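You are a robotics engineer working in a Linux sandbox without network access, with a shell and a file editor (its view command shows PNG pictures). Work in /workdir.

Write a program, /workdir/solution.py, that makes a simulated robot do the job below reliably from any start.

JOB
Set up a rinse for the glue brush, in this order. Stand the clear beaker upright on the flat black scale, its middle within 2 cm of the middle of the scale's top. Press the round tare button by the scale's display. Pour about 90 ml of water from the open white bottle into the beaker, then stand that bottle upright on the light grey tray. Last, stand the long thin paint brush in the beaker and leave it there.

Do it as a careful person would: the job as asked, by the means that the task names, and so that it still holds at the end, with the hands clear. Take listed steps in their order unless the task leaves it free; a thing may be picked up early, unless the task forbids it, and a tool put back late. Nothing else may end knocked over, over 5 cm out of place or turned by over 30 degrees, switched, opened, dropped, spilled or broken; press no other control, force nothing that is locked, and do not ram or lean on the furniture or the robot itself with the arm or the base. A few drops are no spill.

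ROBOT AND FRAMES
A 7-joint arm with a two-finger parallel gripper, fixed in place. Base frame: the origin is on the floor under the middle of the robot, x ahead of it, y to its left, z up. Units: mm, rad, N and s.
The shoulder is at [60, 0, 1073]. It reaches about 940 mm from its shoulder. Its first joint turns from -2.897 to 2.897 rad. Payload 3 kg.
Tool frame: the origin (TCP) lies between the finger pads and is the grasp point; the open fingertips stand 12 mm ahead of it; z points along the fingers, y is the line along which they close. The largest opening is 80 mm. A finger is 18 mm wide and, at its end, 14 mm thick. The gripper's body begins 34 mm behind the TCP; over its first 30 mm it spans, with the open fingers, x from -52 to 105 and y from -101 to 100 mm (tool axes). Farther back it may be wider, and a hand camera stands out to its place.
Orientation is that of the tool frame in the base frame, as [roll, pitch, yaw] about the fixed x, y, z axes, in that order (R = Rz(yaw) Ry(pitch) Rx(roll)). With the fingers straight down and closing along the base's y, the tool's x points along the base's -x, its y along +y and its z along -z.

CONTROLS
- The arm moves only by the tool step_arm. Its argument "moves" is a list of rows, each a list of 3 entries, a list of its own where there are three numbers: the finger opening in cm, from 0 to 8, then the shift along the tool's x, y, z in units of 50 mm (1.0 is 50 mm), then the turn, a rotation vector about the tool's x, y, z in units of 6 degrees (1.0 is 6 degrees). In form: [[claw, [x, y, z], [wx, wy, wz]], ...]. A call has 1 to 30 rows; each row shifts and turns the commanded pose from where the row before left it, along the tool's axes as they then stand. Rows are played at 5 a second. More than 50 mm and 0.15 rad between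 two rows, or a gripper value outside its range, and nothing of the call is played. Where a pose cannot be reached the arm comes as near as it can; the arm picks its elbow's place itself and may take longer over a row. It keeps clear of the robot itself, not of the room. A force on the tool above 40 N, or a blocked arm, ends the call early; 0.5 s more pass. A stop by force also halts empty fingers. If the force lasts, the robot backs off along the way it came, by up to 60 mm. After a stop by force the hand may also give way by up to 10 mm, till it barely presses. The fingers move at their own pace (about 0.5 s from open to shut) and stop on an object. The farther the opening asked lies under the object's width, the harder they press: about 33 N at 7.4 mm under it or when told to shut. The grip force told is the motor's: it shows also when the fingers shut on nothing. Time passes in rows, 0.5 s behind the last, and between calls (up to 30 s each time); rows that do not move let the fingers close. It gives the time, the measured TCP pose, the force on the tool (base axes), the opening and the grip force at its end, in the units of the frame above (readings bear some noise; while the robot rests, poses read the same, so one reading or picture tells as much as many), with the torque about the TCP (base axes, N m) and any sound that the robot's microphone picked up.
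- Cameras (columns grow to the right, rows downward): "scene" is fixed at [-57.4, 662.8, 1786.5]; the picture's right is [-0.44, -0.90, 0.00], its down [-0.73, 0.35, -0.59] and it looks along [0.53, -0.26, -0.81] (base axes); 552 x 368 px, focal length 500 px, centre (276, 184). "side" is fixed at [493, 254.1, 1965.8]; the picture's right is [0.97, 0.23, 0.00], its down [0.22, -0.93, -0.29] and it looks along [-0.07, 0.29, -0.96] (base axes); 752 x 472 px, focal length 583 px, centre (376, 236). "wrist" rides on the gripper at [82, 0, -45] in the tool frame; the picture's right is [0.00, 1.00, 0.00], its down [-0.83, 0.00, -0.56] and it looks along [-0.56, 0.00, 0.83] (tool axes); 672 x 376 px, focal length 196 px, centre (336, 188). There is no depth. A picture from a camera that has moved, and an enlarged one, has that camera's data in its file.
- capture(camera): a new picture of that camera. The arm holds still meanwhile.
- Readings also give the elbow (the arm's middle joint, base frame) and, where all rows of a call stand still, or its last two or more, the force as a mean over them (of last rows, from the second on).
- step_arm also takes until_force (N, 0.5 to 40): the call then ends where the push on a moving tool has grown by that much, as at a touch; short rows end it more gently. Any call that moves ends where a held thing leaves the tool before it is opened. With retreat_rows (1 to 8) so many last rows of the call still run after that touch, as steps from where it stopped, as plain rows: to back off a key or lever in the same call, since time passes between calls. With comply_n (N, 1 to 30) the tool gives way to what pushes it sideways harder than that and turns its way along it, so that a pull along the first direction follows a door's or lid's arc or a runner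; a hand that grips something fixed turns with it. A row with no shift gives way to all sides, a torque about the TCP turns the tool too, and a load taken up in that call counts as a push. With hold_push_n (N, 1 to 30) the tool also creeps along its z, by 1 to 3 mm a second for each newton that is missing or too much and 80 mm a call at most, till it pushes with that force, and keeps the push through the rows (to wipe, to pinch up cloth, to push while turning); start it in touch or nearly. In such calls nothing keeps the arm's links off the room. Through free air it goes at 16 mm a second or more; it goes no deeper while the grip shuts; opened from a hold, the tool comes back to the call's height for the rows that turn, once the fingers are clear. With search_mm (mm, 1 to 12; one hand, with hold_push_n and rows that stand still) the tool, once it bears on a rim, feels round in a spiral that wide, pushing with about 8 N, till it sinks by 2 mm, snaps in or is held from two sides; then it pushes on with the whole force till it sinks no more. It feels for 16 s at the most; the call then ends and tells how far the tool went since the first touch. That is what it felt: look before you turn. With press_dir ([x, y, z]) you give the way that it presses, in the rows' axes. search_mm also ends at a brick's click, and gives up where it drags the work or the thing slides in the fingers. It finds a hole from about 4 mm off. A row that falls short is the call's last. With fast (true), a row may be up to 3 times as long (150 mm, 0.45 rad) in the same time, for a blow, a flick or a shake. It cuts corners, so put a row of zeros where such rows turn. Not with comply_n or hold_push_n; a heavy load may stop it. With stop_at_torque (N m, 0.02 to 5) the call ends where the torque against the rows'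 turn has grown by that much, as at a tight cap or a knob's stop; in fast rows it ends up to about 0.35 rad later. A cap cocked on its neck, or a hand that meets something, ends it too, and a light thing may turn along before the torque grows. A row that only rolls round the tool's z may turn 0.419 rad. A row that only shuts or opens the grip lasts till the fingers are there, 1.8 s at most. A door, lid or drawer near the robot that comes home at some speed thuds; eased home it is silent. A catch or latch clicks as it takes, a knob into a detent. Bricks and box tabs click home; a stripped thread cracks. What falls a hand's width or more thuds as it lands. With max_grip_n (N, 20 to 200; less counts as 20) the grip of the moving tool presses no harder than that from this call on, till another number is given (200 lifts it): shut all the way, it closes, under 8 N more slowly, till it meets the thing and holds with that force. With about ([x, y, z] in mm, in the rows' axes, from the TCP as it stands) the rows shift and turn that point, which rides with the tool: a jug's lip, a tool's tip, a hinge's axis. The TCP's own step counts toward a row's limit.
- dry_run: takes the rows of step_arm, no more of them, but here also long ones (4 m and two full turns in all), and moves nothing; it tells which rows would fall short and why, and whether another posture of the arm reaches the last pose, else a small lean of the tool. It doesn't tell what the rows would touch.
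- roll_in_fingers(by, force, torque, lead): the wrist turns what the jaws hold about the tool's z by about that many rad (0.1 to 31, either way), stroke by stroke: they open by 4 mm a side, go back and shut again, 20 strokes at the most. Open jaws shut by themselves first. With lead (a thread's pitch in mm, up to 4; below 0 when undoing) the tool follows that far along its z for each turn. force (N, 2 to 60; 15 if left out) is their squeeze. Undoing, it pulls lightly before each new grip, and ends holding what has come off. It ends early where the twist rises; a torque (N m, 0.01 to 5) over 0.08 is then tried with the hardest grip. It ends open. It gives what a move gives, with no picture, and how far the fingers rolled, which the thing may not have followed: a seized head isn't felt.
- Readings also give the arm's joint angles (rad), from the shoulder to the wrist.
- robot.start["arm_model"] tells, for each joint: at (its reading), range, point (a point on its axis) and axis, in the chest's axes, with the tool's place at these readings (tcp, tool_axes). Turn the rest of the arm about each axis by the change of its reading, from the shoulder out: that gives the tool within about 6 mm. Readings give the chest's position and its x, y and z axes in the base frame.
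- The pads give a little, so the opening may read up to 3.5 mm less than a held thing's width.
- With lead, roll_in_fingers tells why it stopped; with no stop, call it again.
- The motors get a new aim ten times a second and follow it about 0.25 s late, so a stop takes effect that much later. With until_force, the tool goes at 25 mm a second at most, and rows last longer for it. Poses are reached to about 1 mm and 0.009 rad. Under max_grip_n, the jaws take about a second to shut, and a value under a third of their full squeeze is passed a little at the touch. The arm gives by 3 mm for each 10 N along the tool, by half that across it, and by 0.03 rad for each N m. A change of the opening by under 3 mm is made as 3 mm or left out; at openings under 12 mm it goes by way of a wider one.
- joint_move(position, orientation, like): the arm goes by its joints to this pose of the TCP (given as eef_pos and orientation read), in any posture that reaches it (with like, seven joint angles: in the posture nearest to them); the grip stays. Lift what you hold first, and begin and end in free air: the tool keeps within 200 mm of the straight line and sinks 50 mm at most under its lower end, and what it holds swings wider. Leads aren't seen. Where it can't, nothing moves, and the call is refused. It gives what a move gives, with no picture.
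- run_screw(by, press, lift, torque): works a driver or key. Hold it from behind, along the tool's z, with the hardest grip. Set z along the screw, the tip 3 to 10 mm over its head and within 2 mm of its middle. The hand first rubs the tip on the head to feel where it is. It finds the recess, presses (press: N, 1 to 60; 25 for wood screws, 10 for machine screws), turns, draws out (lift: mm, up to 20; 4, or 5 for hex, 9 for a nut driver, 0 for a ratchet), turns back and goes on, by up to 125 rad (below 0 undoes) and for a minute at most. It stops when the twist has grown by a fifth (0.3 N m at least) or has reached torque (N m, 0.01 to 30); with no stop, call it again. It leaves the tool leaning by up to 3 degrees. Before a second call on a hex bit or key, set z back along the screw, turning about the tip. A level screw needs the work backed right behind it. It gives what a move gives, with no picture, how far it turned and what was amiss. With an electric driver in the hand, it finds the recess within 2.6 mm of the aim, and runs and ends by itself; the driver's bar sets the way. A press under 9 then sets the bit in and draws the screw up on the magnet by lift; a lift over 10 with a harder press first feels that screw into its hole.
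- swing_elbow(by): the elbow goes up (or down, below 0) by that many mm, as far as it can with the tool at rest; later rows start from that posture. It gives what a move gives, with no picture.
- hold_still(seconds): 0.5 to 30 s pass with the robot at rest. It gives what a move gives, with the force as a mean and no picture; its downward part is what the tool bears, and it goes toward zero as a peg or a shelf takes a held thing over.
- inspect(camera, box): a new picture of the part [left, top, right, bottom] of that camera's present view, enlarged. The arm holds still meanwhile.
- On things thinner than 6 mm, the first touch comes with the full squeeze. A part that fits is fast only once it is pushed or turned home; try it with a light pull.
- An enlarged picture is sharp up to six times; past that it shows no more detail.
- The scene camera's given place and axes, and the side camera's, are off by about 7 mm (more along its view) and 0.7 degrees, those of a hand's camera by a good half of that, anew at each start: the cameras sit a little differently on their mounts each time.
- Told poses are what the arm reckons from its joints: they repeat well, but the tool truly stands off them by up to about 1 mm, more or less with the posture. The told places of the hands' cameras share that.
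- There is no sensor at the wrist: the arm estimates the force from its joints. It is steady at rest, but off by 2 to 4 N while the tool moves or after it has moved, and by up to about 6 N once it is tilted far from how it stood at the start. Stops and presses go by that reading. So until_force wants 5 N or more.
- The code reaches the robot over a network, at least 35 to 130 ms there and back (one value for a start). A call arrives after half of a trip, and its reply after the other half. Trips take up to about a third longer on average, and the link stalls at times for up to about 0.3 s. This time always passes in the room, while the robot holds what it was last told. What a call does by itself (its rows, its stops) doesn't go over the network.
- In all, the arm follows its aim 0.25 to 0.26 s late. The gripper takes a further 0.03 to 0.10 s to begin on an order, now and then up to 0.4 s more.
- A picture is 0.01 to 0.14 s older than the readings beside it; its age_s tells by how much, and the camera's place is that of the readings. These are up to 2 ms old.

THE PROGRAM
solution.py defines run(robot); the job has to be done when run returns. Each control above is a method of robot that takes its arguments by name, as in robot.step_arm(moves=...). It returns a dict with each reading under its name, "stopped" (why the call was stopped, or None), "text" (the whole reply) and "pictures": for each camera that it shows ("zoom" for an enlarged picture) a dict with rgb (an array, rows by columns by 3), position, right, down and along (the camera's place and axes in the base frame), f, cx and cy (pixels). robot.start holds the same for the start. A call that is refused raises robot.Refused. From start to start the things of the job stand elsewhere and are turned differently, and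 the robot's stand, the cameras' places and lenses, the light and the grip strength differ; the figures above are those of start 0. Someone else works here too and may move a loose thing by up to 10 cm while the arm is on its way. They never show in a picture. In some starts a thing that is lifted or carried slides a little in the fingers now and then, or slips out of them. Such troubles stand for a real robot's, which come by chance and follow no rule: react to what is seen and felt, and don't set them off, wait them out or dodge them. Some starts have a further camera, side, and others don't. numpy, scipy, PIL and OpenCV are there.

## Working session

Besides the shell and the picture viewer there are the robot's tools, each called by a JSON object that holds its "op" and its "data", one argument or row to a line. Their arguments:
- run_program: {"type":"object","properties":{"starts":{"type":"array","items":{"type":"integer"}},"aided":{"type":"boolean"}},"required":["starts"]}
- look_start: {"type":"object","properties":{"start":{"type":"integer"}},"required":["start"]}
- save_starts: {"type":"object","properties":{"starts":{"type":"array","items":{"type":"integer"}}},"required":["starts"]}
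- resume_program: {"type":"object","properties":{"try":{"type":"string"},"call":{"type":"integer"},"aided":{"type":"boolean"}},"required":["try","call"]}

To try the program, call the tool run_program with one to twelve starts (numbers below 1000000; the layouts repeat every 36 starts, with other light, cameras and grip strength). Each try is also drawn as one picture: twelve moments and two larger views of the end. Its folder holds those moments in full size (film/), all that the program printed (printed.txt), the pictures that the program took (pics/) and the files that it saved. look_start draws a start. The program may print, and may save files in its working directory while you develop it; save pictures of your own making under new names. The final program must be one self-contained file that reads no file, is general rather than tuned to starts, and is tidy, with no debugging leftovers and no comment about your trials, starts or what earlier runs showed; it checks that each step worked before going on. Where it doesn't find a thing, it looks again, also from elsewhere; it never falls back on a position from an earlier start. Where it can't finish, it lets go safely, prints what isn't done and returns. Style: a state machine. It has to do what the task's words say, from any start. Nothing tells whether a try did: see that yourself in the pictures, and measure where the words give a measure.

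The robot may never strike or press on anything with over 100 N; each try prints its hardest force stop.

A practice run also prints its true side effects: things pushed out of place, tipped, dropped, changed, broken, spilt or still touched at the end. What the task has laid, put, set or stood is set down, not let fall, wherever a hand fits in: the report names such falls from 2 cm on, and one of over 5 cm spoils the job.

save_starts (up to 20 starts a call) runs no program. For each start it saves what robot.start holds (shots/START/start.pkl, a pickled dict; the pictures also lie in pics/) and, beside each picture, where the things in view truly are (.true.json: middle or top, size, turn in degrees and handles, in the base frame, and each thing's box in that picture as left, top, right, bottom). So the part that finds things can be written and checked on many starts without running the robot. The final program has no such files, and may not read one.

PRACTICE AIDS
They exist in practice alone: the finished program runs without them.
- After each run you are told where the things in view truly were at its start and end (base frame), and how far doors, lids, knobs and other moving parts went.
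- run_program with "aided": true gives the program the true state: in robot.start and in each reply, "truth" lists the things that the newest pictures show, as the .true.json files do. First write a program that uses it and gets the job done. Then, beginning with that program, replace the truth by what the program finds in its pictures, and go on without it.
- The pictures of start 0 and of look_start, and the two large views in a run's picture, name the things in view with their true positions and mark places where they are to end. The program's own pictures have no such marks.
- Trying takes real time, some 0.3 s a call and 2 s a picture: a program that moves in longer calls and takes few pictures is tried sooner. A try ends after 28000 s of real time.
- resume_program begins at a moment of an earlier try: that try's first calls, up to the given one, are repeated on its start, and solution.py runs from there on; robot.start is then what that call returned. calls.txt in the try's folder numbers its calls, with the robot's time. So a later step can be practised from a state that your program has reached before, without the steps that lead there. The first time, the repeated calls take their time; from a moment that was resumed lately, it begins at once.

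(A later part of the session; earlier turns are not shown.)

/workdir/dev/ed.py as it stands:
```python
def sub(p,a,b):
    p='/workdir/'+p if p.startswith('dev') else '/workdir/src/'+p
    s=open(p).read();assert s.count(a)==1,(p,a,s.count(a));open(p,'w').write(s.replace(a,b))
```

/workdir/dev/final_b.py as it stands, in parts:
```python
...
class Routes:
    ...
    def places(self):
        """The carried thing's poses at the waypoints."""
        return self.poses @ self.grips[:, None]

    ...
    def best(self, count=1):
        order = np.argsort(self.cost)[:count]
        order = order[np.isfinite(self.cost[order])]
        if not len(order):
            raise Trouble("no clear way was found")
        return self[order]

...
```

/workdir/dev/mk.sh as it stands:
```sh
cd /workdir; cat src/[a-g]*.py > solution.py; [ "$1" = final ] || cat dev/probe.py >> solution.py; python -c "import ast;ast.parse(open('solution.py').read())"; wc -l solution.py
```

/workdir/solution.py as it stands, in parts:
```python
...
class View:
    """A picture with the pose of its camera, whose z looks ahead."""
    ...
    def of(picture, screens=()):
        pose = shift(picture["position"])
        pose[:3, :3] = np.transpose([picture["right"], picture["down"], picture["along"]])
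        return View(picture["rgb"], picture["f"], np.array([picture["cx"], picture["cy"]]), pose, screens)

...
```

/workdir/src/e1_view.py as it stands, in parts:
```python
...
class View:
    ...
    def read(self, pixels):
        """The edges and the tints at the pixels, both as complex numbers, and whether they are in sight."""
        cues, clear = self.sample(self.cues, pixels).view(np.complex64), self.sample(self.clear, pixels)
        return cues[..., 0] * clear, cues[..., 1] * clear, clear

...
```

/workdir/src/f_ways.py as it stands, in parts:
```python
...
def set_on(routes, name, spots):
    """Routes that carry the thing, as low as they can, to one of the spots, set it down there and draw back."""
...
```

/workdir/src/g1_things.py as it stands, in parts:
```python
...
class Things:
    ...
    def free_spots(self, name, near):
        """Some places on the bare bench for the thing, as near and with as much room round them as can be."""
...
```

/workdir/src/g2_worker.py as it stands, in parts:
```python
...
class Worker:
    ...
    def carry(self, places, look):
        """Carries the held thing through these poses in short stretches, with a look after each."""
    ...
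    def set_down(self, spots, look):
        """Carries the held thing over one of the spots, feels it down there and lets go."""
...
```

```bash
cd /workdir; cat src/f_ways.py src/g1_things.py
```

```text
# ---------------------------------------------------------- ways to do each step

TRAVEL_Z = 1210.0
STAND_OFF = 110.0
HEADINGS = turns(360, 10)
CARRY_HEIGHTS = BENCH_Z + np.array([38.0, 70.0, 105.0, 180.0])

POUR_TILTS = deg([0, 25, 50, 65, 80, 100])
LIP_HEIGHTS = [93, 88, 58, 32, 20, 21]      # over the beaker's rim, at these tilts
LIP_SHORT = [80, 45, 12, 7, 6, 4]           # of the beaker's middle; the stream arcs forward
BRUSH_LEANS = deg([18, 25])                 # going in, and as it is let go


def aloft(planner, poses):
    """The poses, brought to where the arm can swing freely."""
    offset = (place_of(poses) - planner.arm.shoulder) * [1, 1, 0]
    high = poses.copy()
    high[..., :3, 3] = planner.arm.shoulder + unit(offset) * np.clip(length(offset), 400, 580)[..., None]
    high[..., 2, 3] = np.maximum(TRAVEL_Z, poses[..., 2, 3])
    return high


def carrying(name):
    return Leg(WIDTHS[name], name, carried=True)


def facing(place, tool):
    """The pose of a round thing, turned about its axis so that its x lies on the hand camera's side."""
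    across = (inv(place) @ tool)[..., :2, 1]
    return place @ turn(Z, np.arctan2(across[..., 0], -across[..., 1]))


def beaker_grasps(beaker):
    """Grasps round the beaker under its rim, with the drawback of each; if it is lying, a little over its axis."""
    lying = tilt_of(beaker) > 1
    if lying:
        headings, tilts = grid([0.0, np.pi], deg([-32, -42, -52, 58, 68]))
    else:
        headings, tilts = grid(HEADINGS, deg([0, 15, -15, 30, -30, 42, -42]))
    depths = np.minimum(34 / np.cos(tilts) - 29 * np.tan(abs(tilts)) - 6, 20)
    return raised(beaker @ slide(Z, BEAKER_HEIGHT - depths) @ hand_axes(headings, tilts), 5 * lying), abs(tilts)


def bottle_grasps(bottle):
    """Slanting grasps under the shoulder, from which the hand camera looks into the mouth."""
    return backed(bottle @ slide(Z, 83) @ hand_axes(HEADINGS, deg(60)), 3.5), 0 * HEADINGS


def brush_grasps(brush):
    """Grasps across the handle, best with the fingers slanting towards the bristles and the camera over them."""
    back, headings, tilts = grid([14.0, 38.0, 62.0, 80.0, 96.0], [0, np.pi], deg([55, 38, 25, 5, -20, -40]))
    heights = 1 + 12 * np.cos(tilts) + 9 * abs(np.sin(tilts))
    grasps = brush @ slide(X, -back) @ slide(Z, heights) @ hand_axes(headings, tilts)
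    return grasps, back / 30 + headings / 2 + 2 * abs(tilts * np.cos(headings) - deg(25))


def tare_presses(scale):
    """Poses in which the lowest part of the shut fingertips just touches the tare button."""
    headings, tilts = grid(HEADINGS[::2], deg([0, 25, -25]))
    button = shift(apply(scale, [TARE_BUTTON])[0])
    return backed(button @ hand_axes(headings, tilts) @ slide(X, 8 * np.sign(tilts)), 12), 4 * abs(tilts)


def reach_for(planner, joints, grasps, drawbacks, leg):
    """Routes from aloft, by way of a stand-off behind or above, to the grasps that leave room for the hand."""
    roomy = planner.gap(grasps, moved_balls(grasps, HAND_BALLS), leg) > 1
    if not roomy.any():
        raise Trouble(f"there is no room for the hand at the {leg.target}")
    grasps, drawbacks = grasps[roomy], drawbacks[roomy]
    routes, which = planner.from_anywhere(aloft(planner, backed(grasps, STAND_OFF)), joints)
    routes, above = routes.fork([0, 1])
    which = np.repeat(which, 2)
    near = raised(backed(grasps[which], STAND_OFF * (1 - above)), STAND_OFF * above)
    routes = routes.charged(drawbacks[which] + 0.3 * above).to(near, Leg(leg.opening)).to(grasps[which], leg)
    place = planner.places[leg.target]
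    if leg.target in ROUND:
        place = facing(place, routes.last)
    return replace(routes, grips=inv(routes.last) @ place)


def take_off(routes, heights, leg):
    """The routes, led up to these heights, where the carried thing is then turned right side up."""
    routes = routes.charged((heights - CARRY_HEIGHTS[0]) / 25).lift(heights, leg)
    place, pivot = routes.places[:, -1], shift(place_of(routes.last))
    upright = pivot @ spin(unit(np.cross(place[:, :3, 2], Z)) * tilt_of(place)[:, None]) @ inv(pivot) @ place
    return routes.carry([raised(upright, heights - upright[:, 2, 3])], leg)


def detours(route, name):
    """Routes that lift the carried thing, draw it towards the arm's foot and turn it; the least of them first."""
    leg = carrying(name)
    routes, heights, inward, twists = route.fork(CARRY_HEIGHTS, [0, 120, 240], deg([0, 50, -50, 100, -100]))
    routes = routes.charged((heights - CARRY_HEIGHTS[0]) / 25 + inward / 100 + abs(twists)).lift(heights, leg)
    tcp = place_of(routes.last)
    way = unit((route.planner.arm.shoulder - tcp) * [1, 1, 0]) * inward[:, None]
    routes = routes.to(shift(tcp + way) @ turn(Z, twists) @ shift(-tcp) @ routes.last, leg)
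    _, firsts = np.unique(routes.last.round(1), axis=0, return_index=True)
    return [routes[[k]] for k in sorted(firsts, key=routes.cost.item) if np.isfinite(routes.cost[k])]


def set_on(routes, name, spots):
    """Routes that carry the thing, as low as they can, to one of the spots, set it down there and draw back."""
    leg = carrying(name)
    headings = [0.0] if name == "brush" else HEADINGS[::2]
    routes, which, headings, heights = routes.fork(np.arange(len(spots)), headings, CARRY_HEIGHTS)
    places = spots[which] @ turn(Z, headings)
    routes = take_off(routes, heights, leg).carry([raised(places, heights - places[:, 2, 3])], leg)
    routes = routes.carry([places], leg.touching("top", *FLAT))
    return routes.to(backed(routes.last, STAND_OFF), Leg(OPENINGS[name], name, touches=("top", *FLAT)))


def pour_poses(beaker, heading, tilt):
    """The poses of the bottle, tilted towards heading with its lip over the beaker."""
    short, height = np.interp(tilt, POUR_TILTS, LIP_SHORT), np.interp(tilt, POUR_TILTS, LIP_HEIGHTS)
    lip = shift(place_of(beaker)) @ turn(Z, heading) @ slide(X, -short) @ slide(Z, BEAKER_HEIGHT + height)
    return lip @ turn(Y, tilt) @ shift([-NECK_RADIUS, 0, -BOTTLE_HEIGHT])


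def pour_from(routes, scale, beaker):
    """Routes that carry the bottle to the beaker and can tilt it there, best with the display in the camera's view."""
    leg = carrying("bottle")
    routes, headings, heights = routes.fork(HEADINGS, CARRY_HEIGHTS[:3])
    poses = [pour_poses(beaker, headings, tilt) for tilt in POUR_TILTS]
    routes = routes.charged(np.interp(np.sin(headings - yaw_of(scale)), [0.1, 0.5, 1], [4, 0.3, 0]))
    routes = take_off(routes, heights, leg).carry([raised(poses[0], heights - CARRY_HEIGHTS[0]), poses[0]], leg)
    tilted = routes.carry(poses[1:], leg.touching("beaker"))
    return replace(routes, gap=tilted.gap, effort=tilted.effort)


def brush_poses(beaker, heading, lean, drawn):
    """The brush's poses across the beaker's middle, bristles down and towards heading, drawn out by so much."""
    floor = 3.5
    middle = (BEAKER_HEIGHT + floor) / 2
    return (shift(place_of(beaker) + middle * Z) @ turn(Z, heading) @ turn(Y, np.pi / 2 - lean)
            @ slide(X, (middle - floor - 2) / np.cos(lean) - BRUSH_HALF - drawn) @ slide(Z, -BRUSH_AXIS))


def lean_in(routes, beaker):
    """Routes that bring the brush level over the beaker, turn it down, dip it in, lean it and draw back."""
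    leg = carrying("brush")
    routes, headings, heights = routes.fork(HEADINGS, CARRY_HEIGHTS[[1, 3]])
    over = shift(place_of(beaker)) @ turn(Z, headings) @ shift([-50, 0, BEAKER_HEIGHT + 65])
    over = raised(over, np.maximum(heights - over[:, 2, 3], 0))
    routes = take_off(routes, heights, leg).carry([over, brush_poses(beaker, headings, BRUSH_LEANS[0], 115)], leg)
    inside = [brush_poses(beaker, headings, lean, 0) for lean in BRUSH_LEANS]
    routes = routes.carry(inside, leg.touching("top", "beaker", "scale"))
    return routes.to(backed(routes.last, STAND_OFF), Leg(OPENINGS["brush"], "brush", touches=("beaker",)))


def plan_pick(planner, joints, name, grasps, errand):
    """The best route to a grasp of the thing from which its errand can be done."""
    place = planner.places[name]
    leg = Leg(OPENINGS[name], name, touches=("top", *FLAT) if place[2, 3] > BENCH_Z + 2 else ("top",))
    routes = reach_for(planner, joints, *grasps(place), leg).best(144)
    plans = []
    for start in range(0, len(routes), 24):
        errands = errand(routes[start:start + 24])
        if np.isfinite(errands.cost).any():
            plans.append(errands.best())
            if plans[-1].gap[0] > 12:
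                break
    if not plans:
        raise Trouble(f"there is no clear way to take the {name}")
    return min(plans, key=lambda plan: plan.cost[0])


# ------------------------------------------------- knowing where things are

TOPS = {"bench": 0.0, "scale": SCALE_TOP, "tray": TRAY_FLOOR}
RESTS_ON = {"bench": ["bench"], "scale": ["bench"], "tray": ["bench"],
            "bottle": ["bench", "tray"], "beaker": ["bench", "scale"], "brush": ["bench"]}


class Things:
    """The places of the things that aren't in the hand."""

    def __init__(self):
        self.places = {}
        self.dropped = set()    # these may lie on anything
        self.alarms = Counter()
        self.leeway = deg(2)    # how far a standing thing may lean

    def top_of(self, support):
        return shift(place_of(self.places[support]) + TOPS[support] * Z)

    def stands_on(self, name, support):
        if name not in self.places or support not in self.places:
            return False
        offset = place_of(self.places[name]) - place_of(self.top_of(support))
        return abs(offset[2]) < 2 and length(offset) < 15 and tilt_of(self.places[name]) < self.leeway

    def is_tilted(self, name):
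        return name in self.places and tilt_of(self.places[name]) > 0.7

    def on_bench(self, poses, margin):
        """Whether each of the poses is that far in from the bench's edges."""
        x, y, _ = place_of(inv(self.places["bench"]) @ poses).T
        return (x < BENCH_END - margin) & (y > BENCH_FRONT + margin)

    def possible(self, name, support, poses):
        """Whether the thing can be in each of the poses: on that support, and not inside another thing."""
        if name == "bench" or "bench" not in self.places:
            return np.ones(len(poses), bool)
        middles, allowed = moved_balls(poses, np.zeros((1, 4))), self.on_bench(poses, 0)
        for other in self.places.keys() - {name} & {*TOPS, "bottle" if name == "beaker" else "bench"}:
            inside = gap_to_solids(middles, {other: self.places[other]}) <= 0
            allowed &= inside if other == support != "bench" else ~inside
        return allowed

    def unexplained(self, name, view):
        """The view without the edges of the other things."""
        return replace(view, claimed=tuple(posed(pose, outline_in(view, SHAPES[other], pose))
                                           for other, pose in self.places.items() if other != name))

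    def best_match(self, name, views, centre, reach):
        """The place within reach of the centre where the thing matches best, and the score."""
        views = [self.unexplained(name, view) for view in views]
        found = [NO_MATCH]
        for support in TOPS if name in self.dropped else RESTS_ON[name]:
            if support == "bench":
                middle, span = np.r_[centre[:2], BENCH_Z], reach
            elif support in self.places and length(place_of(self.top_of(support)) - centre) < reach + 100:
                middle, span = place_of(self.top_of(support)), 110
            else:
                continue
            allowed = partial(self.possible, name, support)
            found.append(search(SHAPES[name], views, middle, span, allowed))
            if name == "beaker" and name in self.dropped:
                pose, score = search(SHAPES["fallen beaker"], views, middle, span, allowed)
                found.append((pose @ ON_ITS_SIDE, score))
        if name == "brush" and name in self.dropped and "beaker" in self.places:
            rim, allowed = place_of(self.places["beaker"]) + BEAKER_HEIGHT * Z, partial(self.possible, name, "bench")
            found += [self.leaning_brush(views), search(SHAPES[name], views, rim, 60, allowed)]
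        return with_lean(SHAPES[name], max(found, key=score_of), views)

    def own_match(self, name, views):
        """The best match of the thing at the place that it had, and the score."""
        place = self.places[name]
        if not self.is_tilted(name):
            return with_lean(SHAPES[name], fit(SHAPES[name], place, views), views)
        if name == "beaker":
            pose, score = fit(SHAPES["fallen beaker"], place @ inv(ON_ITS_SIDE), views)
            return pose @ ON_ITS_SIDE, score
        return self.leaning_brush(views)

    def leaning_brush(self, views):
        """The best match of the brush as it leans in the beaker, any way round, and the score."""
        shape = SHAPES["brush"]
        poses = brush_poses(self.places["beaker"], *grid(turns(360, 3), deg(np.arange(24, 39, 1.5))), 0)
        scores = np.concatenate([scores_of(shape, batch, views) for batch in np.split(poses, 24)])
        return max((fit(shape, pose, views) for pose in poses[np.argsort(-scores)[:5]]), key=score_of)

    def find(self, name, views, centre, reach):
        """Finds a thing whose place isn't known; tells whether it did."""
        place, score = self.best_match(name, views, centre, reach)
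        if score > SHAPES[name].needed:
            self.places[name] = place
        return name in self.places

    def locate(self, name, views):
        """Finds the thing where it was or, if it clearly matches better there, nearby; tells whether it did."""
        shape, was = SHAPES[name], self.places[name]
        place, score = self.own_match(name, views)
        if score < 1.6 * shape.needed:
            rival, rival_score = self.best_match(name, views, place_of(was), 130)
            if rival_score > max(shape.needed, 1.6 * score):
                place, score = rival, rival_score
        if score > shape.needed and differ(shape, place, was, 4):
            self.places[name] = place
        return score > shape.needed / 2

    def confirm(self, name, view, is_target):
        """Makes sure that the view doesn't show the thing elsewhere; a target close by must show where it was.

        A thing that keeps raising alarms is one that single views misjudge, and is left to the sense of touch.
        """
        shape, was = SHAPES[name], self.places[name]
        if name in FLAT and "bottle" in self.places:
            view = view.behind(apply(self.places["bottle"], SHAPES["bottle"].hull))
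        if self.alarms[name] >= 3 or not in_sight(shape, was, view):
            return
        closely = is_target and length(place_of(was) - place_of(view.pose)) < 330
        place, score = self.own_match(name, [view])
        if score < (1.6 if closely else 0.7) * shape.needed:
            rival, rival_score = self.best_match(name, [view], place_of(was), 115)
            if rival_score > max(shape.needed, 2 * score) and length(place_of(rival) - place_of(was)) < 120:
                place, score = rival, rival_score
        slack = (7 if name in ROUND else 14) if closely else 30
        if differ(shape, place, was, slack) or (closely and score < shape.needed / 2):
            self.alarms[name] += 1
            raise Moved(name)

    def free_spots(self, name, near):
        """Some places on the bare bench for the thing, as near and with as much room round them as can be."""
        spots = shift(level_grid(place_of(near), 11, 45, BENCH_Z).reshape(-1, 3)) @ turn(Z, yaw_of(near))
        others = {other: place for other, place in self.places.items() if other != name}
        balls = moved_balls(spots, BALLS[name])
        room = gap_to_solids(balls, others)
        order = np.argsort(length(place_of(spots) - place_of(near)) + 3 * np.maximum(70 - room, 0))
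        free = ((room > 20) & self.on_bench(shift(balls[..., :3]), 40).all(0))[order]
        if not free.any():
            raise Trouble("there is no free spot")
        return spots[order[free][:8]]
```

```bash
cd /workdir; cat src/g2_worker.py src/g3_job.py
```

```text
# ---------------------------------------------------------- handling things

class Hold:
    """A thing in the fingers; its grip is its pose in the tool's frame."""

    def __init__(self, name, grip, width):
        self.name, self.width = name, width
        self.grip = self.planned = grip

    def is_firm(self, width):
        """Whether this opening of the fingers shows that they still have the thing by the same part."""
        return width > self.width - min(4, self.width / 2)

    def follow(self, view, tool):
        """Corrects the grip where the view shows that the thing has slid or turned between the fingers."""
        judge = {"bottle": self.grip_by_bore, "brush": self.grip_by_bristles}.get(self.name)
        grip, balls = judge(view, tool) if judge else self.grip, BALLS[self.name]
        if length(moved_balls(grip, balls) - moved_balls(self.grip, balls)).max() > 5:
            self.grip = grip
        if length(rotation_between(self.planned, self.grip)) > deg(5.5):
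            self.planned = self.grip
            raise Swivelled(f"the {self.name} has swivelled in the fingers")

    def grip_by_bore(self, view, tool):
        """The camera looks down the bottle's neck: the mouth tells where it is, and the far end how it leans."""
        view, mouth = replace(view, screens=()), slide(Z, BOTTLE_HEIGHT)
        angles, aside, sag = grid(np.arange(-22, 22.1, 0.5), np.arange(-2.5, 2.6, 0.5), np.arange(-5, 2.1))
        grips = turn(Y, deg(angles)) @ slide(Y, aside) @ self.grip @ slide(Z, sag)
        scores = view.hollow(tool @ grips, BORE_ENDS[0])
        if scores.max() < 0.55:
            return self.grip
        rough = fine = grips[scores.argmax()]
        x, y, z, roll, pitch = grid([-0.3, 0, 0.3], [-0.3, 0, 0.3], [-1, 0, 1], np.arange(-2, 3), np.arange(-4, 5))
        for step in (1, 0.6, 0.3):
            changes = shift(step * np.c_[x, y, z]) @ spin(step * deg(1.5) * np.c_[roll, pitch, 0 * x])
            grips = fine @ mouth @ changes @ inv(mouth)
            near, far = [view.hollow(tool @ grips, end) for end in BORE_ENDS]
            best = (near + far).argmax()
            fine = grips[best]
        return fine if far[best] > 0.5 else rough

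    def grip_by_bristles(self, view, tool):
        """The handle looks much the same however the brush swivels, so only the sight of the bristles counts."""
        angles, along = grid(np.arange(-40, 41, 2), np.arange(-8, 9, 2))
        pivot = shift(apply(self.grip, [[inv(self.grip)[0, 3], 0, BRUSH_AXIS]])[0])
        grips = pivot @ turn(Y, deg(angles)) @ inv(pivot) @ self.grip @ slide(X, along)
        scores = scores_of(SHAPES["brush"], tool @ grips, [view.half]) - 0.002 * abs(along)
        best = grips[scores.argmax()]
        is_clear = scores.max() > max(0.25, scores[abs(angles) <= 4].max() + 0.05)
        return best if is_clear and view.half.stripe(tool @ best[None], *BRISTLES)[0].mean() > 0.2 else self.grip


class Worker:
    """Takes, carries and sets down things, with an eye on them all the way."""

    def __init__(self, robot):
        self.hand = Hand(robot)
        self.eye = Eye(robot, self.hand)
        self.things = Things()
        self.places = self.things.places
        self.planner = Planner(Arm(robot.start), self.places)
        self.hold = None

    @property
    def held_place(self):
        return self.hand.aim @ self.hold.grip

    def here(self):
        return self.planner.from_here(self.hand.joints, self.hand.aim, self.hold.grip if self.hold else np.eye(4))

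    def bearing(self, point):
        return np.arctan2(*(point - self.planner.arm.shoulder)[1::-1])

    def bench_point(self, bearing, distance):
        return np.r_[self.planner.arm.shoulder[:2] + distance * as_pairs(np.exp(1j * bearing)), BENCH_Z]

    def look_down(self, point, heading, tilt):
        """A view, as it is told, from high over the point; none if the arm can't get there."""
        self.rise()
        goal = aloft(self.planner, shift(point) @ hand_axes(self.bearing(point) + np.pi + heading, tilt))
        try:
            route = self.planner.from_anywhere(goal[None], self.hand.joints)[0].best()
            self.swing(goal, route.first[0])
        except Trouble:
            return []
        self.hand.grip(OPEN)
        return [self.eye.snap()]

    def look_round(self, point):
        """Looks at the point from several sides, for lost things and at those near it; tells which don't show."""
        views = [view.corrected(self.eye.correction) for heading, tilt in ((70, 15), (0, 5), (-70, 15))
                 for view in self.look_down(point, deg(heading), deg(tilt))]
        if not views:
            raise Trouble("the hand can't get a view from above")
        missing = set()
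        for name in RESTS_ON:
            if name not in self.places:
                found = self.things.find(name, views, point, 250)
            else:
                near = name != "bench" and length((place_of(self.places[name]) - point)[:2]) < 220
                found = not near or self.things.locate(name, views)
            if not found:
                missing.add(name)
        return missing

    def verify(self, *names):
        """Makes sure, from several sides, of things that stand together."""
        missing = self.look_round(place_of(self.places[names[0]])).intersection(names)
        if missing:
            raise Moved(min(missing))

    def check_hold(self):
        """Makes sure that the thing is still held, and how; gives the view past it."""
        view = self.eye.look()
        if not self.hold.is_firm(self.hand.width):
            raise Trouble(f"the {self.hold.name} has slipped")
        self.hold.follow(view, self.hand.pose)
        return view.behind(apply(self.held_place, SHAPES[self.hold.name].hull))

    def watch(self, *targets):
        """Takes a look, and makes sure of all that it shows."""
        view = self.check_hold() if self.hold else self.eye.look()
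        for name in [name for name in self.places if name != "bench"]:
            self.things.confirm(name, view, name in targets)

    def rise(self):
        """Takes the empty hand back or up, and on to where it can swing freely."""
        if self.hand.aim[2, 3] < TRAVEL_Z - 10:
            leg = Leg(self.hand.opening)
            routes, back, up = self.here().fork([0.0, 60.0], [0.0, 40.0, 90.0])
            routes = routes.to(raised(backed(routes.last, back), up), leg.touching("top", *SOLIDS))
            routes = routes.to(aloft(self.planner, routes.last), leg)
            poses = routes.poses[np.lexsort((-routes.gap, np.isinf(routes.effort), routes.cost))[0]]
            if not self.hand.run(poses[1:], 35, 0.13):
                if self.hand.reading["stopped"]:
                    raise Trouble("the hand met something on its way up")
                self.swing(aloft(self.planner, self.hand.aim), self.hand.joints)

    def swing(self, pose, joints, splits=2):
        """Goes by the joints to the pose, in that posture; where the arm finds no way, by way of half way there."""
        if self.hand.swing_to(pose, joints):
            return
        if not splits:
            raise Trouble("the arm finds no way there")
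        half = (self.hand.joints + joints) / 2
        self.swing(raised(self.planner.arm.forward(half[None])[0][0], 20), half, splits - 1)
        self.swing(pose, joints, splits - 1)

    def go_near(self, route, opening, *targets):
        """Goes to the route's stand-off by the targets."""
        self.swing(route.poses[0, 0], route.first[0])
        self.hand.grip(opening)
        self.watch(*targets)
        self.hand.move(route.poses[0, 1])
        self.watch(*targets)

    def take(self, name, grasps, errand):
        """Grips the thing in a way that lets the errand be done with it or, failing that, lets it be put aside."""
        self.rise()
        plan = partial(plan_pick, self.planner, self.hand.joints, name, grasps)
        try:
            route = plan(errand)
        except Trouble:
            route = plan(lambda routes: set_on(routes, name, self.things.free_spots(name, self.places[name])))
        stand_off, grasp = route.poses[0, 1:3]
        relative = inv(self.places[name]) @ grasp
        if name == "brush":
            relative = raised(relative, -min(self.places[name][2, 3] - BENCH_Z, 9))
        self.go_near(route, OPENINGS[name], name)
        for share in (0.45, 0.0):
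            goal = shift(share * (place_of(stand_off) - place_of(grasp))) @ self.places[name] @ relative
            if self.hand.feel(goal, 12, mm=5):
                if name != "brush" or share or length(place_of(goal) - place_of(self.hand.aim)) > 15:
                    raise Trouble(f"the hand met something on its way to the {name}")
            self.watch(name)
        self.hand.grip(SHUT)
        if abs(self.hand.width - WIDTHS[name]) > min(4.5, 0.6 * WIDTHS[name]):
            self.hand.grip(OPENINGS[name])
            raise Moved(name)
        place, tool = self.places.pop(name), self.hand.pose
        grip = inv(tool) @ (facing(place, tool) if name in ROUND else place)
        grip[1, 3] = 0      # the fingers have centred it
        self.hold = Hold(name, grip, self.hand.width)
        self.things.dropped.discard(name)

    def carry(self, places, look):
        """Carries the held thing through these poses in short stretches, with a look after each."""
        for place in places:
            arrived = not differ(SHAPES[self.hold.name], self.held_place, place, 2)
            while not arrived:
                steps = between(self.hand.aim, place @ inv(self.hold.grip), 15, 0.08)
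                self.hand.move(*steps[:3])
                look()
                arrived = len(steps) <= 3

    def set_down(self, spots, look):
        """Carries the held thing over one of the spots, feels it down there and lets go."""
        name = self.hold.name
        *way, place, _ = set_on(self.here(), name, spots).best().places[0, 1:]
        self.carry([*way, raised(place, min(35, way[-1][2, 3] - place[2, 3]))], look)
        if not self.hand.feel(raised(place, -12) @ inv(self.hold.grip), 6):
            raise Trouble(f"the {name} met nothing to stand on")
        self.let_go(place if name == "brush" else shift(place_of(place)))

    def stand(self, support):
        """Stands the held thing on the middle of the support."""
        name = self.hold.name
        self.set_down(self.things.top_of(support)[None], partial(self.watch, support))
        if not self.things.locate(name, [self.eye.look()]):
            raise Moved(name)

    def let_go(self, place):
        """Opens the fingers, which leaves the thing in this place, and draws back."""
        name, self.hold = self.hold.name, None
        self.places[name] = place
        self.hand.grip(OPENINGS[name])
        if not self.hand.run([backed(self.hand.aim, STAND_OFF)], 20, 0.13) and self.hand.reading["stopped"]:
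            raise Trouble(f"the hand met something as it left the {name}")

    def put_aside(self):
        """Sets the held thing on a free spot of the bench, if need be by a detour; tells whether there was a way."""
        name, here = self.hold.name, self.here()
        for route in (here, *detours(here, name)):
            spots = self.things.free_spots(name, route.places[0, -1])
            if np.isfinite(set_on(route, name, spots).cost).any():
                self.carry(route.places[0, 1:], self.check_hold)
                self.set_down(spots, self.check_hold)
                return True
        return False

    def release(self):
        """Lowers whatever is left between the fingers till it rests, and lets go; its place is then unknown."""
        name, place = self.hold.name, self.held_place
        self.hand.wait(1.0)
        if self.hand.width > 2:
            self.hand.feel(raised(self.hand.aim, BENCH_Z - lowest(moved_balls(place, BALLS[name])) - 5), 7, mm=2)
        else:
            self.hand.run([raised(self.hand.aim, 40)], 20, 0.13)
        self.things.dropped.add(name)
        try:
            self.let_go(place)
        finally:
            del self.places[name]


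# ------------------------------------------------------------------- the job

# Looks over the bench: bearing from the middle of things, heading from inward and tilt, all in degrees.
SURVEY_ROUNDS = [[(-22, 0, 15), (0, 80, 38), (22, -20, -8)], [(10, -80, 30), (0, 0, 10), (-15, 70, 5)],
                 [(35, 0, 20), (-35, -40, 20), (0, 130, 25)], [(60, 0, 15), (-60, 0, 15), (15, 40, 20)]]

# The bottle's tilts in degrees: no water runs at the first, and the other two bound the pour.
DRY_TILT, FIRST_TILT, LAST_TILT = 50.0, 60.0, 110.0


class Job(Worker):
    """The state machine. Each state is a method that checks its own work and returns the next state."""

    def __init__(self, robot):
        super().__init__(robot)
        self.tared = self.poured = False
        self.grams = 0.0            # of water in the beaker
        self.first_tilt = FIRST_TILT
        self.doubted = None         # the thing that the last trouble was about

    def run(self):
        state, visits = self.survey, Counter()
        while state:
            visits[state] += 1
            if visits[state] > (20 if state == self.recover else 8):
                return self.give_up()
            try:
                state = state()
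            except (Trouble, self.hand.robot.Refused) as trouble:
                print(f"{state.__name__}: {trouble}")
                self.doubted = getattr(trouble, "name", None)
                can_plan_anew = state == self.place_brush and isinstance(trouble, Swivelled)
                state = state if can_plan_anew else self.recover

    def next_step(self):
        """The state that carries on from how things stand."""
        if not self.things.stands_on("beaker", "scale"):
            return self.take_beaker
        if not self.tared:
            return self.tare
        if not (self.poured and self.things.stands_on("bottle", "tray")):
            return self.take_bottle
        return self.check if self.things.is_tilted("brush") else self.take_brush

    # ---- states

    def survey(self):
        """Looks over the bench, calibrates the hand camera on the way, and finds all things."""
        scene = self.eye.views["scene"].pose
        middle = self.bearing(place_of(scene) + scene[:3, 2] * (BENCH_Z - scene[2, 3]) / scene[2, 2])
        told = []
        for number, looks in enumerate(SURVEY_ROUNDS):
            for aside, heading, tilt in looks:
                told += self.look_down(self.bench_point(middle + deg(aside), 570), deg(heading), deg(tilt))
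            if len(told) < 2:
                continue
            centre = self.bench_point(middle, 600)
            self.eye.correction = calibrate(told, centre)
            views = [view.corrected(self.eye.correction) for view in told]
            self.places.clear()
            for name in RESTS_ON if number else ["bench", "scale"]:
                self.things.find(name, views, centre, 500)
            if len(self.places) == len(RESTS_ON):
                return self.next_step()
            if self.places:
                middle = np.mean([self.bearing(place_of(place)) for place in self.places.values()])
        raise Trouble("not found: " + ", ".join(name for name in RESTS_ON if name not in self.places))

    def take_beaker(self):
        self.take("beaker", beaker_grasps, lambda routes: set_on(routes, "beaker", self.things.top_of("scale")[None]))
        self.tared = self.tared and self.grams > 0
        return self.place_beaker

    def place_beaker(self):
        self.stand("scale")
        return self.next_step()

    def tare(self):
        self.rise()
        scale = self.places["scale"]
        route = reach_for(self.planner, self.hand.joints, *tare_presses(scale), Leg(SHUT, "scale")).best()
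        stand_off, press = route.poses[0, 1:]
        self.go_near(route, SHUT, "scale", "beaker")
        for goal in (shift(0.45 * (place_of(stand_off) - place_of(press))) @ press, raised(press, 10)):
            if self.hand.feel(goal, 12, mm=5):
                raise Trouble("the hand met something on its way to the tare button")
            self.watch("scale", "beaker")
        self.hand.feel(raised(press, -7), 7)
        self.hand.move(raised(press, 30), stand_off)
        grams = self.eye.grams(scale)
        if grams is None:
            self.look_down(place_of(scale), 0, deg(15))
            grams = self.eye.grams(scale)
        if grams is None or grams > 0.5:
            raise Trouble(f"the display shows {grams} after the tare")
        self.tared = True
        return self.next_step()

    def take_bottle(self):
        def errand(routes):
            if not self.poured:
                routes = pour_from(routes, self.places["scale"], self.places["beaker"])
                routes = routes[np.argsort(routes.cost)[:8]]
            return set_on(routes, "bottle", self.things.top_of("tray")[None])

        self.take("bottle", bottle_grasps, errand)
        return self.place_bottle if self.poured else self.pour

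    def pour(self):
        """Brings the bottle to the beaker, pours, and weighs once more with the bottle tipped back."""
        way = pour_from(self.here(), self.places["scale"], self.places["beaker"]).best().places[0, 1:]
        watch = partial(self.watch, "scale", "beaker")
        self.carry(way, watch)
        heading = yaw_of(way[-1])
        try:
            for tilt in (25, DRY_TILT, FIRST_TILT):
                self.tip(heading, tilt)
                watch()
            self.trickle(heading)
            self.tip(heading, FIRST_TILT)
            self.hand.wait(1.0)
            with suppress(Moved):
                self.grams = self.weigh(heading)
        finally:
            if self.hand.width > 5:
                self.tip(heading, 0)
        if self.grams < WANTED_GRAMS - 7:
            raise Trouble(f"there are only {self.grams} g in the beaker")
        print(f"poured {self.grams} g")
        self.poured = True
        return self.place_bottle

    def place_bottle(self):
        """Stands the bottle on the tray; on its rim or ribs it may lean, which is judged more mildly at each go."""
        self.things.leeway += deg(2)
        self.stand("tray")
        self.verify("bottle")
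        return self.next_step()

    def take_brush(self):
        self.take("brush", brush_grasps, lambda routes: lean_in(routes, self.places["beaker"]))
        return self.place_brush

    def place_brush(self):
        """Turns the brush down over the beaker, dips it in to the floor and leans it on the rim."""
        way = lean_in(self.here(), self.places["beaker"]).best().places[0, 1:4]
        self.carry(way, partial(self.watch, "beaker"))
        poses = partial(brush_poses, self.places["beaker"], yaw_of(way[-1]))
        self.carry([poses(BRUSH_LEANS[0], drawn) for drawn in (115, 45)], self.check_hold)
        for lean in BRUSH_LEANS:
            if self.hand.feel(poses(lean, 0) @ inv(self.hold.grip), 7, mm=3):
                break
        self.things.dropped.add("brush")
        self.let_go(poses(BRUSH_LEANS[-1], 0))
        return self.check

    def check(self):
        """Looks at the finished work from above."""
        self.verify("bottle")
        self.verify("beaker", "brush")
        if self.next_step() != self.check:
            return self.next_step()
        print("all done")
        return None

    def recover(self):
        """Empties the hand, and looks again where things are."""
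        spots = [self.places[self.doubted]] if self.doubted in self.places else []
        if self.hold:
            name, spot = self.hold.name, self.held_place
            if not (self.hold.is_firm(self.hand.width) and self.put_aside()):
                self.release()
            spots.append(self.places.get(name, spot))
        if not self.places.keys() >= TOPS.keys():
            return self.survey
        for spot in spots or [self.places["scale"]]:
            missing = self.look_round(place_of(spot))
            if self.doubted in missing or missing - self.places.keys():
                self.things.dropped |= missing - TOPS.keys()
                return self.survey
        return self.next_step()

    def give_up(self):
        """Tells what is left, lets go and gets clear."""
        steps = {"the beaker on the scale": self.things.stands_on("beaker", "scale"), "the tare": self.tared,
                 "the water": self.poured, "the bottle on the tray": self.things.stands_on("bottle", "tray"),
                 "the brush in the beaker": self.things.is_tilted("brush")}
        print("not done: " + (", ".join(step for step, done in steps.items() if not done) or "the last check"))
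        for way_out in (self.put_aside, self.release):
            with suppress(Trouble):
                if self.hold:
                    way_out()
        with suppress(Trouble):
            self.rise()

    # ---- pouring

    @property
    def tilt(self):
        return np.degrees(tilt_of(self.held_place))

    def tip(self, heading, tilt):
        """Brings the bottle to this tilt, in degrees, with its lip over the beaker."""
        tilts = np.linspace(self.tilt, tilt, 2 + int(abs(tilt - self.tilt) / 4.5))[1:]
        self.hand.move(*pour_poses(self.places["beaker"], heading, deg(tilts)) @ inv(self.hold.grip), mm=15)

    def trickle(self, heading):
        """Tilts the bottle little by little, and ever less as the display nears the amount."""
        tilt = self.first_tilt
        while self.grams < WANTED_GRAMS - 2 and tilt < LAST_TILT:
            tilt += np.clip((WANTED_GRAMS - self.grams) / 32, 0.3, 2 if self.grams > 1 else 2.5)
            self.tip(heading, tilt)
            if self.grams < WANTED_GRAMS - 8:
                self.hand.wait(0.5)
            self.check_hold()
            tilt = self.tilt
            self.first_tilt = max(self.first_tilt, tilt - 8)
            self.grams = max(self.grams, self.weigh(heading))

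    def weigh(self, heading):
        """The grams in the beaker; where the display is hidden, the bottle is tipped back for a look."""
        for tilt in (None, *[tilt for tilt in (65, DRY_TILT, 25, 0) if tilt < self.tilt - 5]):
            if tilt is not None:
                self.tip(heading, tilt)
            grams = self.eye.grams(self.places["scale"])
            if grams is not None:
                return grams
        raise Moved("scale")


def run(robot):
    Job(robot).run()
```

```bash
cd /workdir; cat > /tmp/e.py <<'EOF'
exec(open('dev/ed.py').read())
sub('g2_worker.py', '''            spots = self.things.free_spots(name, route.places[0, -1])
            if np.isfinite(set_on(route, name, spots).cost).any():
                self.carry(route.places[0, 1:], self.check_hold)
                self.set_down(spots, self.check_hold)
                return True
        return False
''', '''            try:
                spots = self.things.free_spots(name, route.places[0, -1])
                set_on(route, name, spots).best()
            except Trouble:
                continue
            self.carry(route.places[0, 1:], self.check_hold)
            self.set_down(spots, self.check_hold)
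            return True
        return False
''')
EOF
python /tmp/e.py; cat dev/sab_resume.py; echo ------; cat dev/probe.py; echo -----; cat dev/w23.py; ls runs | tail -8
```

```text
def SABOTAGE(job,spy):
    job.tared=job.poured=True;job.grams=90;job.things.dropped.add('brush')
------


# ---- development probes
import pickle, time, traceback
NM={'beaker':'beaker','scale':'bench scale','bottle':'rinse water bottle','tray':'parts tray','brush':'small paint brush'}
np.set_printoptions(precision=1, suppress=True, linewidth=200)
CEN={'beaker':37.5,'bottle':74,'brush':5}
class Spy:
    def __init__(s,robot): s.r=robot;s.start=robot.start;s.Refused=robot.Refused;s.T={};s.pics=[];s.calls=[];s.f=open('log.txt','w');s.t=0;s.n=0;s.job=None;s.last={};s.rel=None;s.see(robot.start)
    def log(s,*a): print(f'[{s.n} {s.t:.0f}s]',*a,file=s.f,flush=True)
    def held(s): return s.job.hold.name if s.job and s.job.hold else None
    def see(s,r):
        for t in r.get('truth') or []:
            for k,n in NM.items():
                if t['name']==n:
                    o=s.T.get(k)
                    if o and s.job and k!=s.held() and length(np.subtract(o['centre'],t['centre']))>3 and s.last.get(k)!='held': s.log('TRUTH MOVED',k,o['centre'],o['yaw'],'->',t['centre'],t['yaw'],'tilt',t['tilt'])
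                    s.T[k]=t;s.last[k]='held' if s.held()==k else ''
                    if s.held()==k and 'eef_pos' in r:
                        P=shift(r['eef_pos']);P[:3,:3]=Rotation.from_euler('xyz',r['orientation']).as_matrix()
                        rel=apply(inv(P),[t['centre']])[0]
                        if s.rel is None or s.rel[0] is not s.job.hold: s.rel=(s.job.hold,rel,rel)
                        elif length(rel-s.rel[2])>2.2: s.log('TRUE SLIDE',k,rel-s.rel[2],'total',rel-s.rel[1],'tilt',t['tilt'],'z',t['centre'][2],'w',r['gripper_width']);s.rel=(s.rel[0],s.rel[1],rel)
    def __getattr__(s,name):
        def call(**k):
            r=getattr(s.r,name)(**k);s.n+=1;s.t=r.get('t',s.t);s.see(r)
            s.calls.append(dict(n=s.n,name=name,t=s.t,state=s.state,held=s.held(),T=dict(s.T),**{q:r.get(q) for q in('eef_pos','orientation','contact_force','gripper_width','stopped','joint angles','text')}))
            if r.get('stopped'): s.log('STOP',name,r['stopped'][:110],r['eef_pos'],r['contact_force'],r['gripper_width'])
            for l in r['text'].splitlines():
                if l.startswith('heard'): s.log(l)
            for c,p in (r.get('pictures') or {}).items():
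                j=s.job;s.pics.append(dict(n=s.n,cam=k.get('camera'),kind=c,pic=dict(p,rgb=cv2.imencode('.png',p['rgb'])[1]) if c!='zoom' else dict(p,rgb=cv2.imencode('.jpg',p['rgb'])[1]),tool=j.hand.pose,width=j.hand.width,T=dict(s.T),state=s.state,held=s.held(),grip=j.hold.grip.copy() if j.hold else None,places=dict(j.places),corr=j.eye.correction))
            return r
        return call
def run(robot):
    global print
    spy=Spy(robot);spy.state='';job=Job(spy);spy.job=job;t0=time.process_time()
    import builtins
    def print(*a,**k):
        if 'file' in k: return builtins.print(*a,**k)
        builtins.print(*a);spy.log('PRINT',*a)
    def err(k):
        if k not in spy.T or k not in job.places: return ''
        t=spy.T[k];d=(np.degrees(yaw_of(job.places[k]))-t['yaw']+90)%180-90
        return f"{k} {apply(job.places[k],[[0,0,CEN.get(k,0)]])[0,:2]-t['centre'][:2]}"+('' if k in('beaker','bottle') else f' {d:.1f}')
    def wrap(name):
        f=getattr(Job,name)
        def g(self,*a):
            spy.state=name;spy.log('STATE',name,f'cpu {time.process_time()-t0:.0f}');r=f(self,*a)
            if name in('survey','recover','check'): spy.log('  errs',*[err(k) for k in NM],'corr',place_of(self.eye.correction))
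            return r
        g.__name__=name;setattr(Job,name,g)
    for n in 'survey take_beaker place_beaker tare take_bottle pour place_bottle take_brush place_brush check recover give_up'.split(): wrap(n)
    notes=[]
    def note(cls,fn,tag):
        F=getattr(cls,fn)
        def g(self,name,*a):
            r=F(self,name,*a);notes.append(f"{tag.format(name)}{r[1]:.2f}");return r
        setattr(cls,fn,g)
    note(Things,'own_match',' {} ');note(Things,'best_match','/')
    def logged(cls,fn,extra):
        F=getattr(cls,fn)
        def g(self,*a):
            notes.clear()
            try: return F(self,*a)
            finally: spy.log('  '+fn,''.join(notes),*extra(*a))
        setattr(cls,fn,g)
    logged(Worker,'watch',lambda *names:['|',*[err(k) for k in names]])
    logged(Things,'find',lambda name,*a:[name])
    L=Things.locate
    def locate(self,name,views):
        if len(views)==1: return L(self,name,views)
        notes.clear();r=L(self,name,views);spy.log('  locate',''.join(notes),r);return r
    Things.locate=locate
    H=Hold.follow
    def follow(self,view,tool):
        g0=self.grip
        try: H(self,view,tool)
        finally:
          if self.grip is not g0:
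            p=tool@self.grip;t=spy.T.get(self.name);ax=p[:3,0 if self.name=='brush' else 2]
            tl=np.degrees(np.arccos(np.clip(ax[2],-1,1)));tl=abs(tl-90) if self.name=='brush' else tl
            spy.log('  FOLLOWED',self.name,place_of(inv(g0)@self.grip),np.degrees(rotation_between(g0,self.grip)),f"err {apply(p,[[0,0,CEN[self.name]]])[0]-t['centre']} tilt {tl:.1f}/{t['tilt']}" if t else '')
    Hold.follow=follow
    G=Eye.grams
    def grams(self,sc):
        r=G(self,sc);spy.log('  grams',r,self.cameras[0],f"{job.tilt:.1f}" if job.hold else '');return r
    Eye.grams=grams
    SABOTAGE(job,spy)
    try: job.run()
    except Exception: spy.log(traceback.format_exc());raise
    finally: spy.log('END',f'cpu {time.process_time()-t0:.0f}');pickle.dump(spy.pics,open('out.pkl','wb'));pickle.dump(spy.calls,open('calls.pkl','wb'))
def SABOTAGE(job,spy): pass
-----
exec(open('dev/show.py').read().split("if __name__")[0])
bad=pickle.load(open(f'/tmp/bad{sys.argv[1]}.pkl','rb'))
for c in bad:
    arm=Arm.__new__(Arm);arm.__dict__.update(c['arm']);T=Things();T.places.update(c['places']);pl=Planner(arm,T.places);name=c['name'];t0=time.time()
    here=pl.from_here(c['q'],c['tool'],c['grip']);D=detours(here,name);ok=None
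    for k,route in enumerate(D):
        try: spots=T.free_spots(name,route.places[0,-1])
        except Trouble: print('nospot');continue
        r=set_on(route,name,spots)
        if np.isfinite(r.cost).any(): ok=k;break
    print(c['run'][4:],c['n'],name,f"sw {c['a']:.0f} tilt {np.degrees(tilt_of(c['tool']@c['grip'])):.0f}",len(D),'ok',ok,f'{time.time()-t0:.1f}s',(place_of(route.last)[0]-place_of(c['tool']),f'gap {r.best().gap[0]:.0f}') if ok is not None else '',flush=True)
033_start756233
033_start838556
033_start922190
034_start513063
035_start26
035_start513063
035_start69
036_start513063
```

```bash
cd /workdir; cat > dev/sab_resume.py <<'EOF'
def SABOTAGE(job,spy):
    job.tared=job.poured=True;job.grams=90;job.things.dropped.add('brush')
    for c in ('scene','wrist'):
        if c not in job.eye.views: job.eye.views[c]=View.of(spy.r.capture(camera=c)['pictures'][c])
EOF
sh dev/mk.sh; cat dev/sab_resume.py >> solution.py; tail -30 runs/035_start513063/calls.txt | head -5; grep -v "  watch\|  grams\|  find" runs/035_start513063/log.txt | tail -50; sed -n 340,347p runs/035_start513063/calls.txt | cut -c1-200
```

```text
1853 solution.py
622 1302.1 s step_arm
623 1302.2 s capture
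624 1304.5 s joint_move
625 1305.5 s step_arm
626 1305.5 s capture
[338 404s] TRUE SLIDE brush [ -6.4  -0.1 -10.3] total [ -8.4  -0.4 -15.5] tilt 15 z 1012.0 w 2.7
[338 404s] STOP step_arm stopped in row 16: the force on the tool changed by as much as was asked; the commanded pose now lies on the r [783.9, 326.1, 1046.0] [-0.5, 1.7, 2.1] 2.7
[350 422s]   locate  scale 0.65 True
[350 422s]   locate  beaker 0.45 True
[350 422s]   errs beaker [ 1.  -0.6] scale [1.  0.4] -0.4 bottle [ 1.  -0.6] tray [ 2.  -0.6] -0.3  corr [-0.1  3.  -1.3]
[350 422s] STATE survey cpu 104
[384 524s] PRINT survey: not found: brush
[384 524s] STATE recover cpu 191
[393 565s]   locate  scale 0.64 True
[393 565s]   locate  beaker 0.41 True
[393 565s]   errs beaker [-0.3 -0.2] scale [1.4 0.6] -0.4 bottle [ 0.2 -0.2] tray [1.7 0.1] -0.3  corr [-0.5  2.9 -1.6]
[393 565s] STATE survey cpu 194
[427 673s] PRINT survey: not found: brush
[427 673s] STATE recover cpu 294
[436 714s]   locate  scale 0.64 True
[436 714s]   locate  beaker 0.41 True
[436 714s]   errs beaker [-0.6 -0.7] scale [0.9 0.3] -0.4 bottle [-0.4  0. ] tray [1.4 0.3] -0.3  corr [-0.5  2.9 -1.2]
[436 714s] STATE survey cpu 297
[470 817s] PRINT survey: not found: brush
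[470 817s] STATE recover cpu 385
[479 856s]   locate  scale 0.64 True
[479 856s]   locate  beaker 0.41 True
[479 856s]   errs beaker [-0.6 -0.3] scale [0.9 0.5] -0.6 bottle [ 0.2 -0. ] tray [1.7 0.2] -0.1  corr [-0.4  2.8 -0.9]
[479 856s] STATE survey cpu 388
[513 956s] PRINT survey: not found: brush
[513 956s] STATE recover cpu 471
[522 997s]   locate  scale 0.64 True
[522 997s]   locate  beaker 0.42 True
[522 997s]   errs beaker [-0.3 -0.3] scale [1.2 0.5] -0.4 bottle [-0. -0.] tray [1.5 0.2] -0.1  corr [-0.4  3.1 -1.7]
[522 997s] STATE survey cpu 474
[556 1098s] PRINT survey: not found: brush
[556 1098s] STATE recover cpu 561
[565 1137s]   locate  scale 0.64 True
[565 1137s]   locate  beaker 0.41 True
[565 1137s]   errs beaker [-0.5 -0.3] scale [1.  0.5] -0.4 bottle [-0.3 -0. ] tray [1.5 0.5] -0.4  corr [-0.2  2.7 -1.7]
[565 1137s] STATE survey cpu 564
[599 1235s] PRINT survey: not found: brush
[599 1235s] STATE recover cpu 645
[608 1275s]   locate  scale 0.64 True
[608 1275s]   locate  beaker 0.41 True
[608 1275s]   errs beaker [-0.4 -0.6] scale [1.1 0.2] -0.4 bottle [ 0.1 -0.3] tray [1.6 0.2] -0.7  corr [-0.4  2.8 -1.2]
[608 1275s] STATE survey cpu 648
[642 1375s] PRINT survey: not found: brush
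[642 1375s] STATE recover cpu 737
[651 1414s]   locate  scale 0.64 True
[651 1414s]   locate  beaker 0.41 True
[651 1414s]   errs beaker [-0.5 -0.5] scale [1.  0.2] -0.4 bottle [-0.  -0.3] tray [1.2 0.2] -0.4  corr [-0.2  2.8 -1.5]
[651 1414s] STATE give_up cpu 740
[651 1414s] PRINT not done: the brush in the beaker
[651 1414s] END cpu 740
340 407.0 s step_arm
341 409.4 s step_arm
342 414.1 s joint_move
343 415.2 s step_arm
344 415.3 s capture
345 417.8 s joint_move
346 418.8 s step_arm
347 418.8 s capture
```

{"op": "resume_program", "data": {
  "try": "035_start513063",
  "call": 344,
  "aided": true
}}

```text
start 513063: the program ran to its end; ended at 530 s after 78 calls; force stops 0; side effects: none; picture: runs/037_start513063/film.png
truly, at the start (base frame, mm): beaker middle [356.0, 365.0, 938.0], turned -34.0 degrees; bench scale middle [705.0, 418.0, 909.0], turned -28.0 degrees; bench scale tare button middle [713.0, 316.0, 919.0], slid to -0.0 (shut 0.0, open 2.0); rinse water bottle middle [478.0, 424.0, 974.0], turned 41.0 degrees; parts tray middle [332.0, 544.0, 905.0], turned -45.0 degrees; small paint brush middle [173.0, 524.0, 905.0], turned 169.0 degrees; red emergency stop button middle [320.0, 667.0, 965.0], slid to 0.0 (shut 0.0, open 6.0)
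truly, at the end (base frame, mm): beaker middle [699.0, 420.0, 956.0], turned -64.0 degrees; bench scale middle [705.0, 418.0, 909.0], turned -28.0 degrees; bench scale tare button middle [713.0, 316.0, 919.0], slid to -0.0 (shut 0.0, open 2.0); rinse water bottle middle [333.0, 544.0, 981.0], turned 55.0 degrees; parts tray middle [332.0, 544.0, 905.0], turned -45.0 degrees; small paint brush middle [734.0, 412.0, 1018.0], turned 170.0 degrees; lid middle [552.0, 127.0, 908.0], turned -45.0 degrees; purple start button middle [622.0, 608.0, 1015.0], slid to -0.0 (shut 0.0, open 3.0); cure time dial middle [559.0, 672.0, 1019.0], turned to 0.0 degrees (shut 0.0, open 110.0); curing drawer middle [584.0, 633.0, 927.0], slid to 0.0 (shut 0.0, open 115.0)
truly, parts that move: bench scale tare button slides from 0 (shut) to 2 (open) mm: -0 at the start, -0 to -0 on the way, -0 at the end; red emergency stop button slides from 0 (shut) to 6 (open) mm: 0 at the start, 0 to 0 on the way, 0 at the end; purple start button slides from 0 (shut) to 3 (open) mm: -0 at the start, -0 to -0 on the way, -0 at the end; cure time dial turns from 0 (shut) to 110 (open) degrees: 0 at the start, 0 to 0 on the way, 0 at the end; curing drawer slides from 0 (shut) to 115 (open) mm: 0 at the start, 0 to 0 on the way, 0 at the end; main switch turns from 0 (shut) to 90 (open) degrees: 90 at the start, 90 to 90 on the way, 90 at the end; blue reset button slides from 0 (shut) to 3 (open) mm: -0 at the start, -0 to -0 on the way, -0 at the end; conveyor switch turns from 0 (shut) to 70 (open) degrees: 0 at the start, 0 to 0 on the way, 0 at the end
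all done
```

```bash
cd /workdir; grep -v "  watch\|  grams" runs/037_start513063/log.txt | tail -50
```

```text
[0 0s] STATE survey cpu 0
[9 427s]   find /0.41 bench
[9 427s]   find /0.59 scale
[18 442s]   find /0.45 bench
[18 442s]   find /0.58 scale
[18 442s]   find /0.30 tray
[18 442s]   find /0.42 bottle
[18 442s]   find /0.34 beaker
[18 442s]   find /0.28 brush
[18 442s]   errs beaker [-1.5 -1.3] scale [1.  0.2] -0.4 bottle [-0.  -0.3] tray [2.2 0.4] -1.3 brush [ 0.7 -1.1] 0.7 corr [-0.3  2.5 -1.4]
[18 442s] STATE take_brush cpu 26
[28 478s] STATE place_brush cpu 30
[56 501s] TRUTH MOVED beaker [705.0, 419.0, 956.0] -64.0 -> [699.0, 420.0, 956.0] -64.0 tilt 0
[58 504s] STATE check cpu 31
[68 517s]   locate  tray 0.29/0.36 True
[68 517s]   locate  bottle 0.53 True
[77 530s]   locate  scale 0.64 True
[77 530s]   locate  beaker 0.41 True
[77 530s]   locate  brush 0.22/0.24 True
[77 530s] PRINT all done
[77 530s]   errs beaker [-1.8 -1.3] scale [1.  0.2] -0.4 bottle [-0.  -0.3] tray [2.2 0.4] -1.3 brush [2.4 0.5] 0.7 corr [-0.3  2.5 -1.4]
[77 530s] END cpu 35
```

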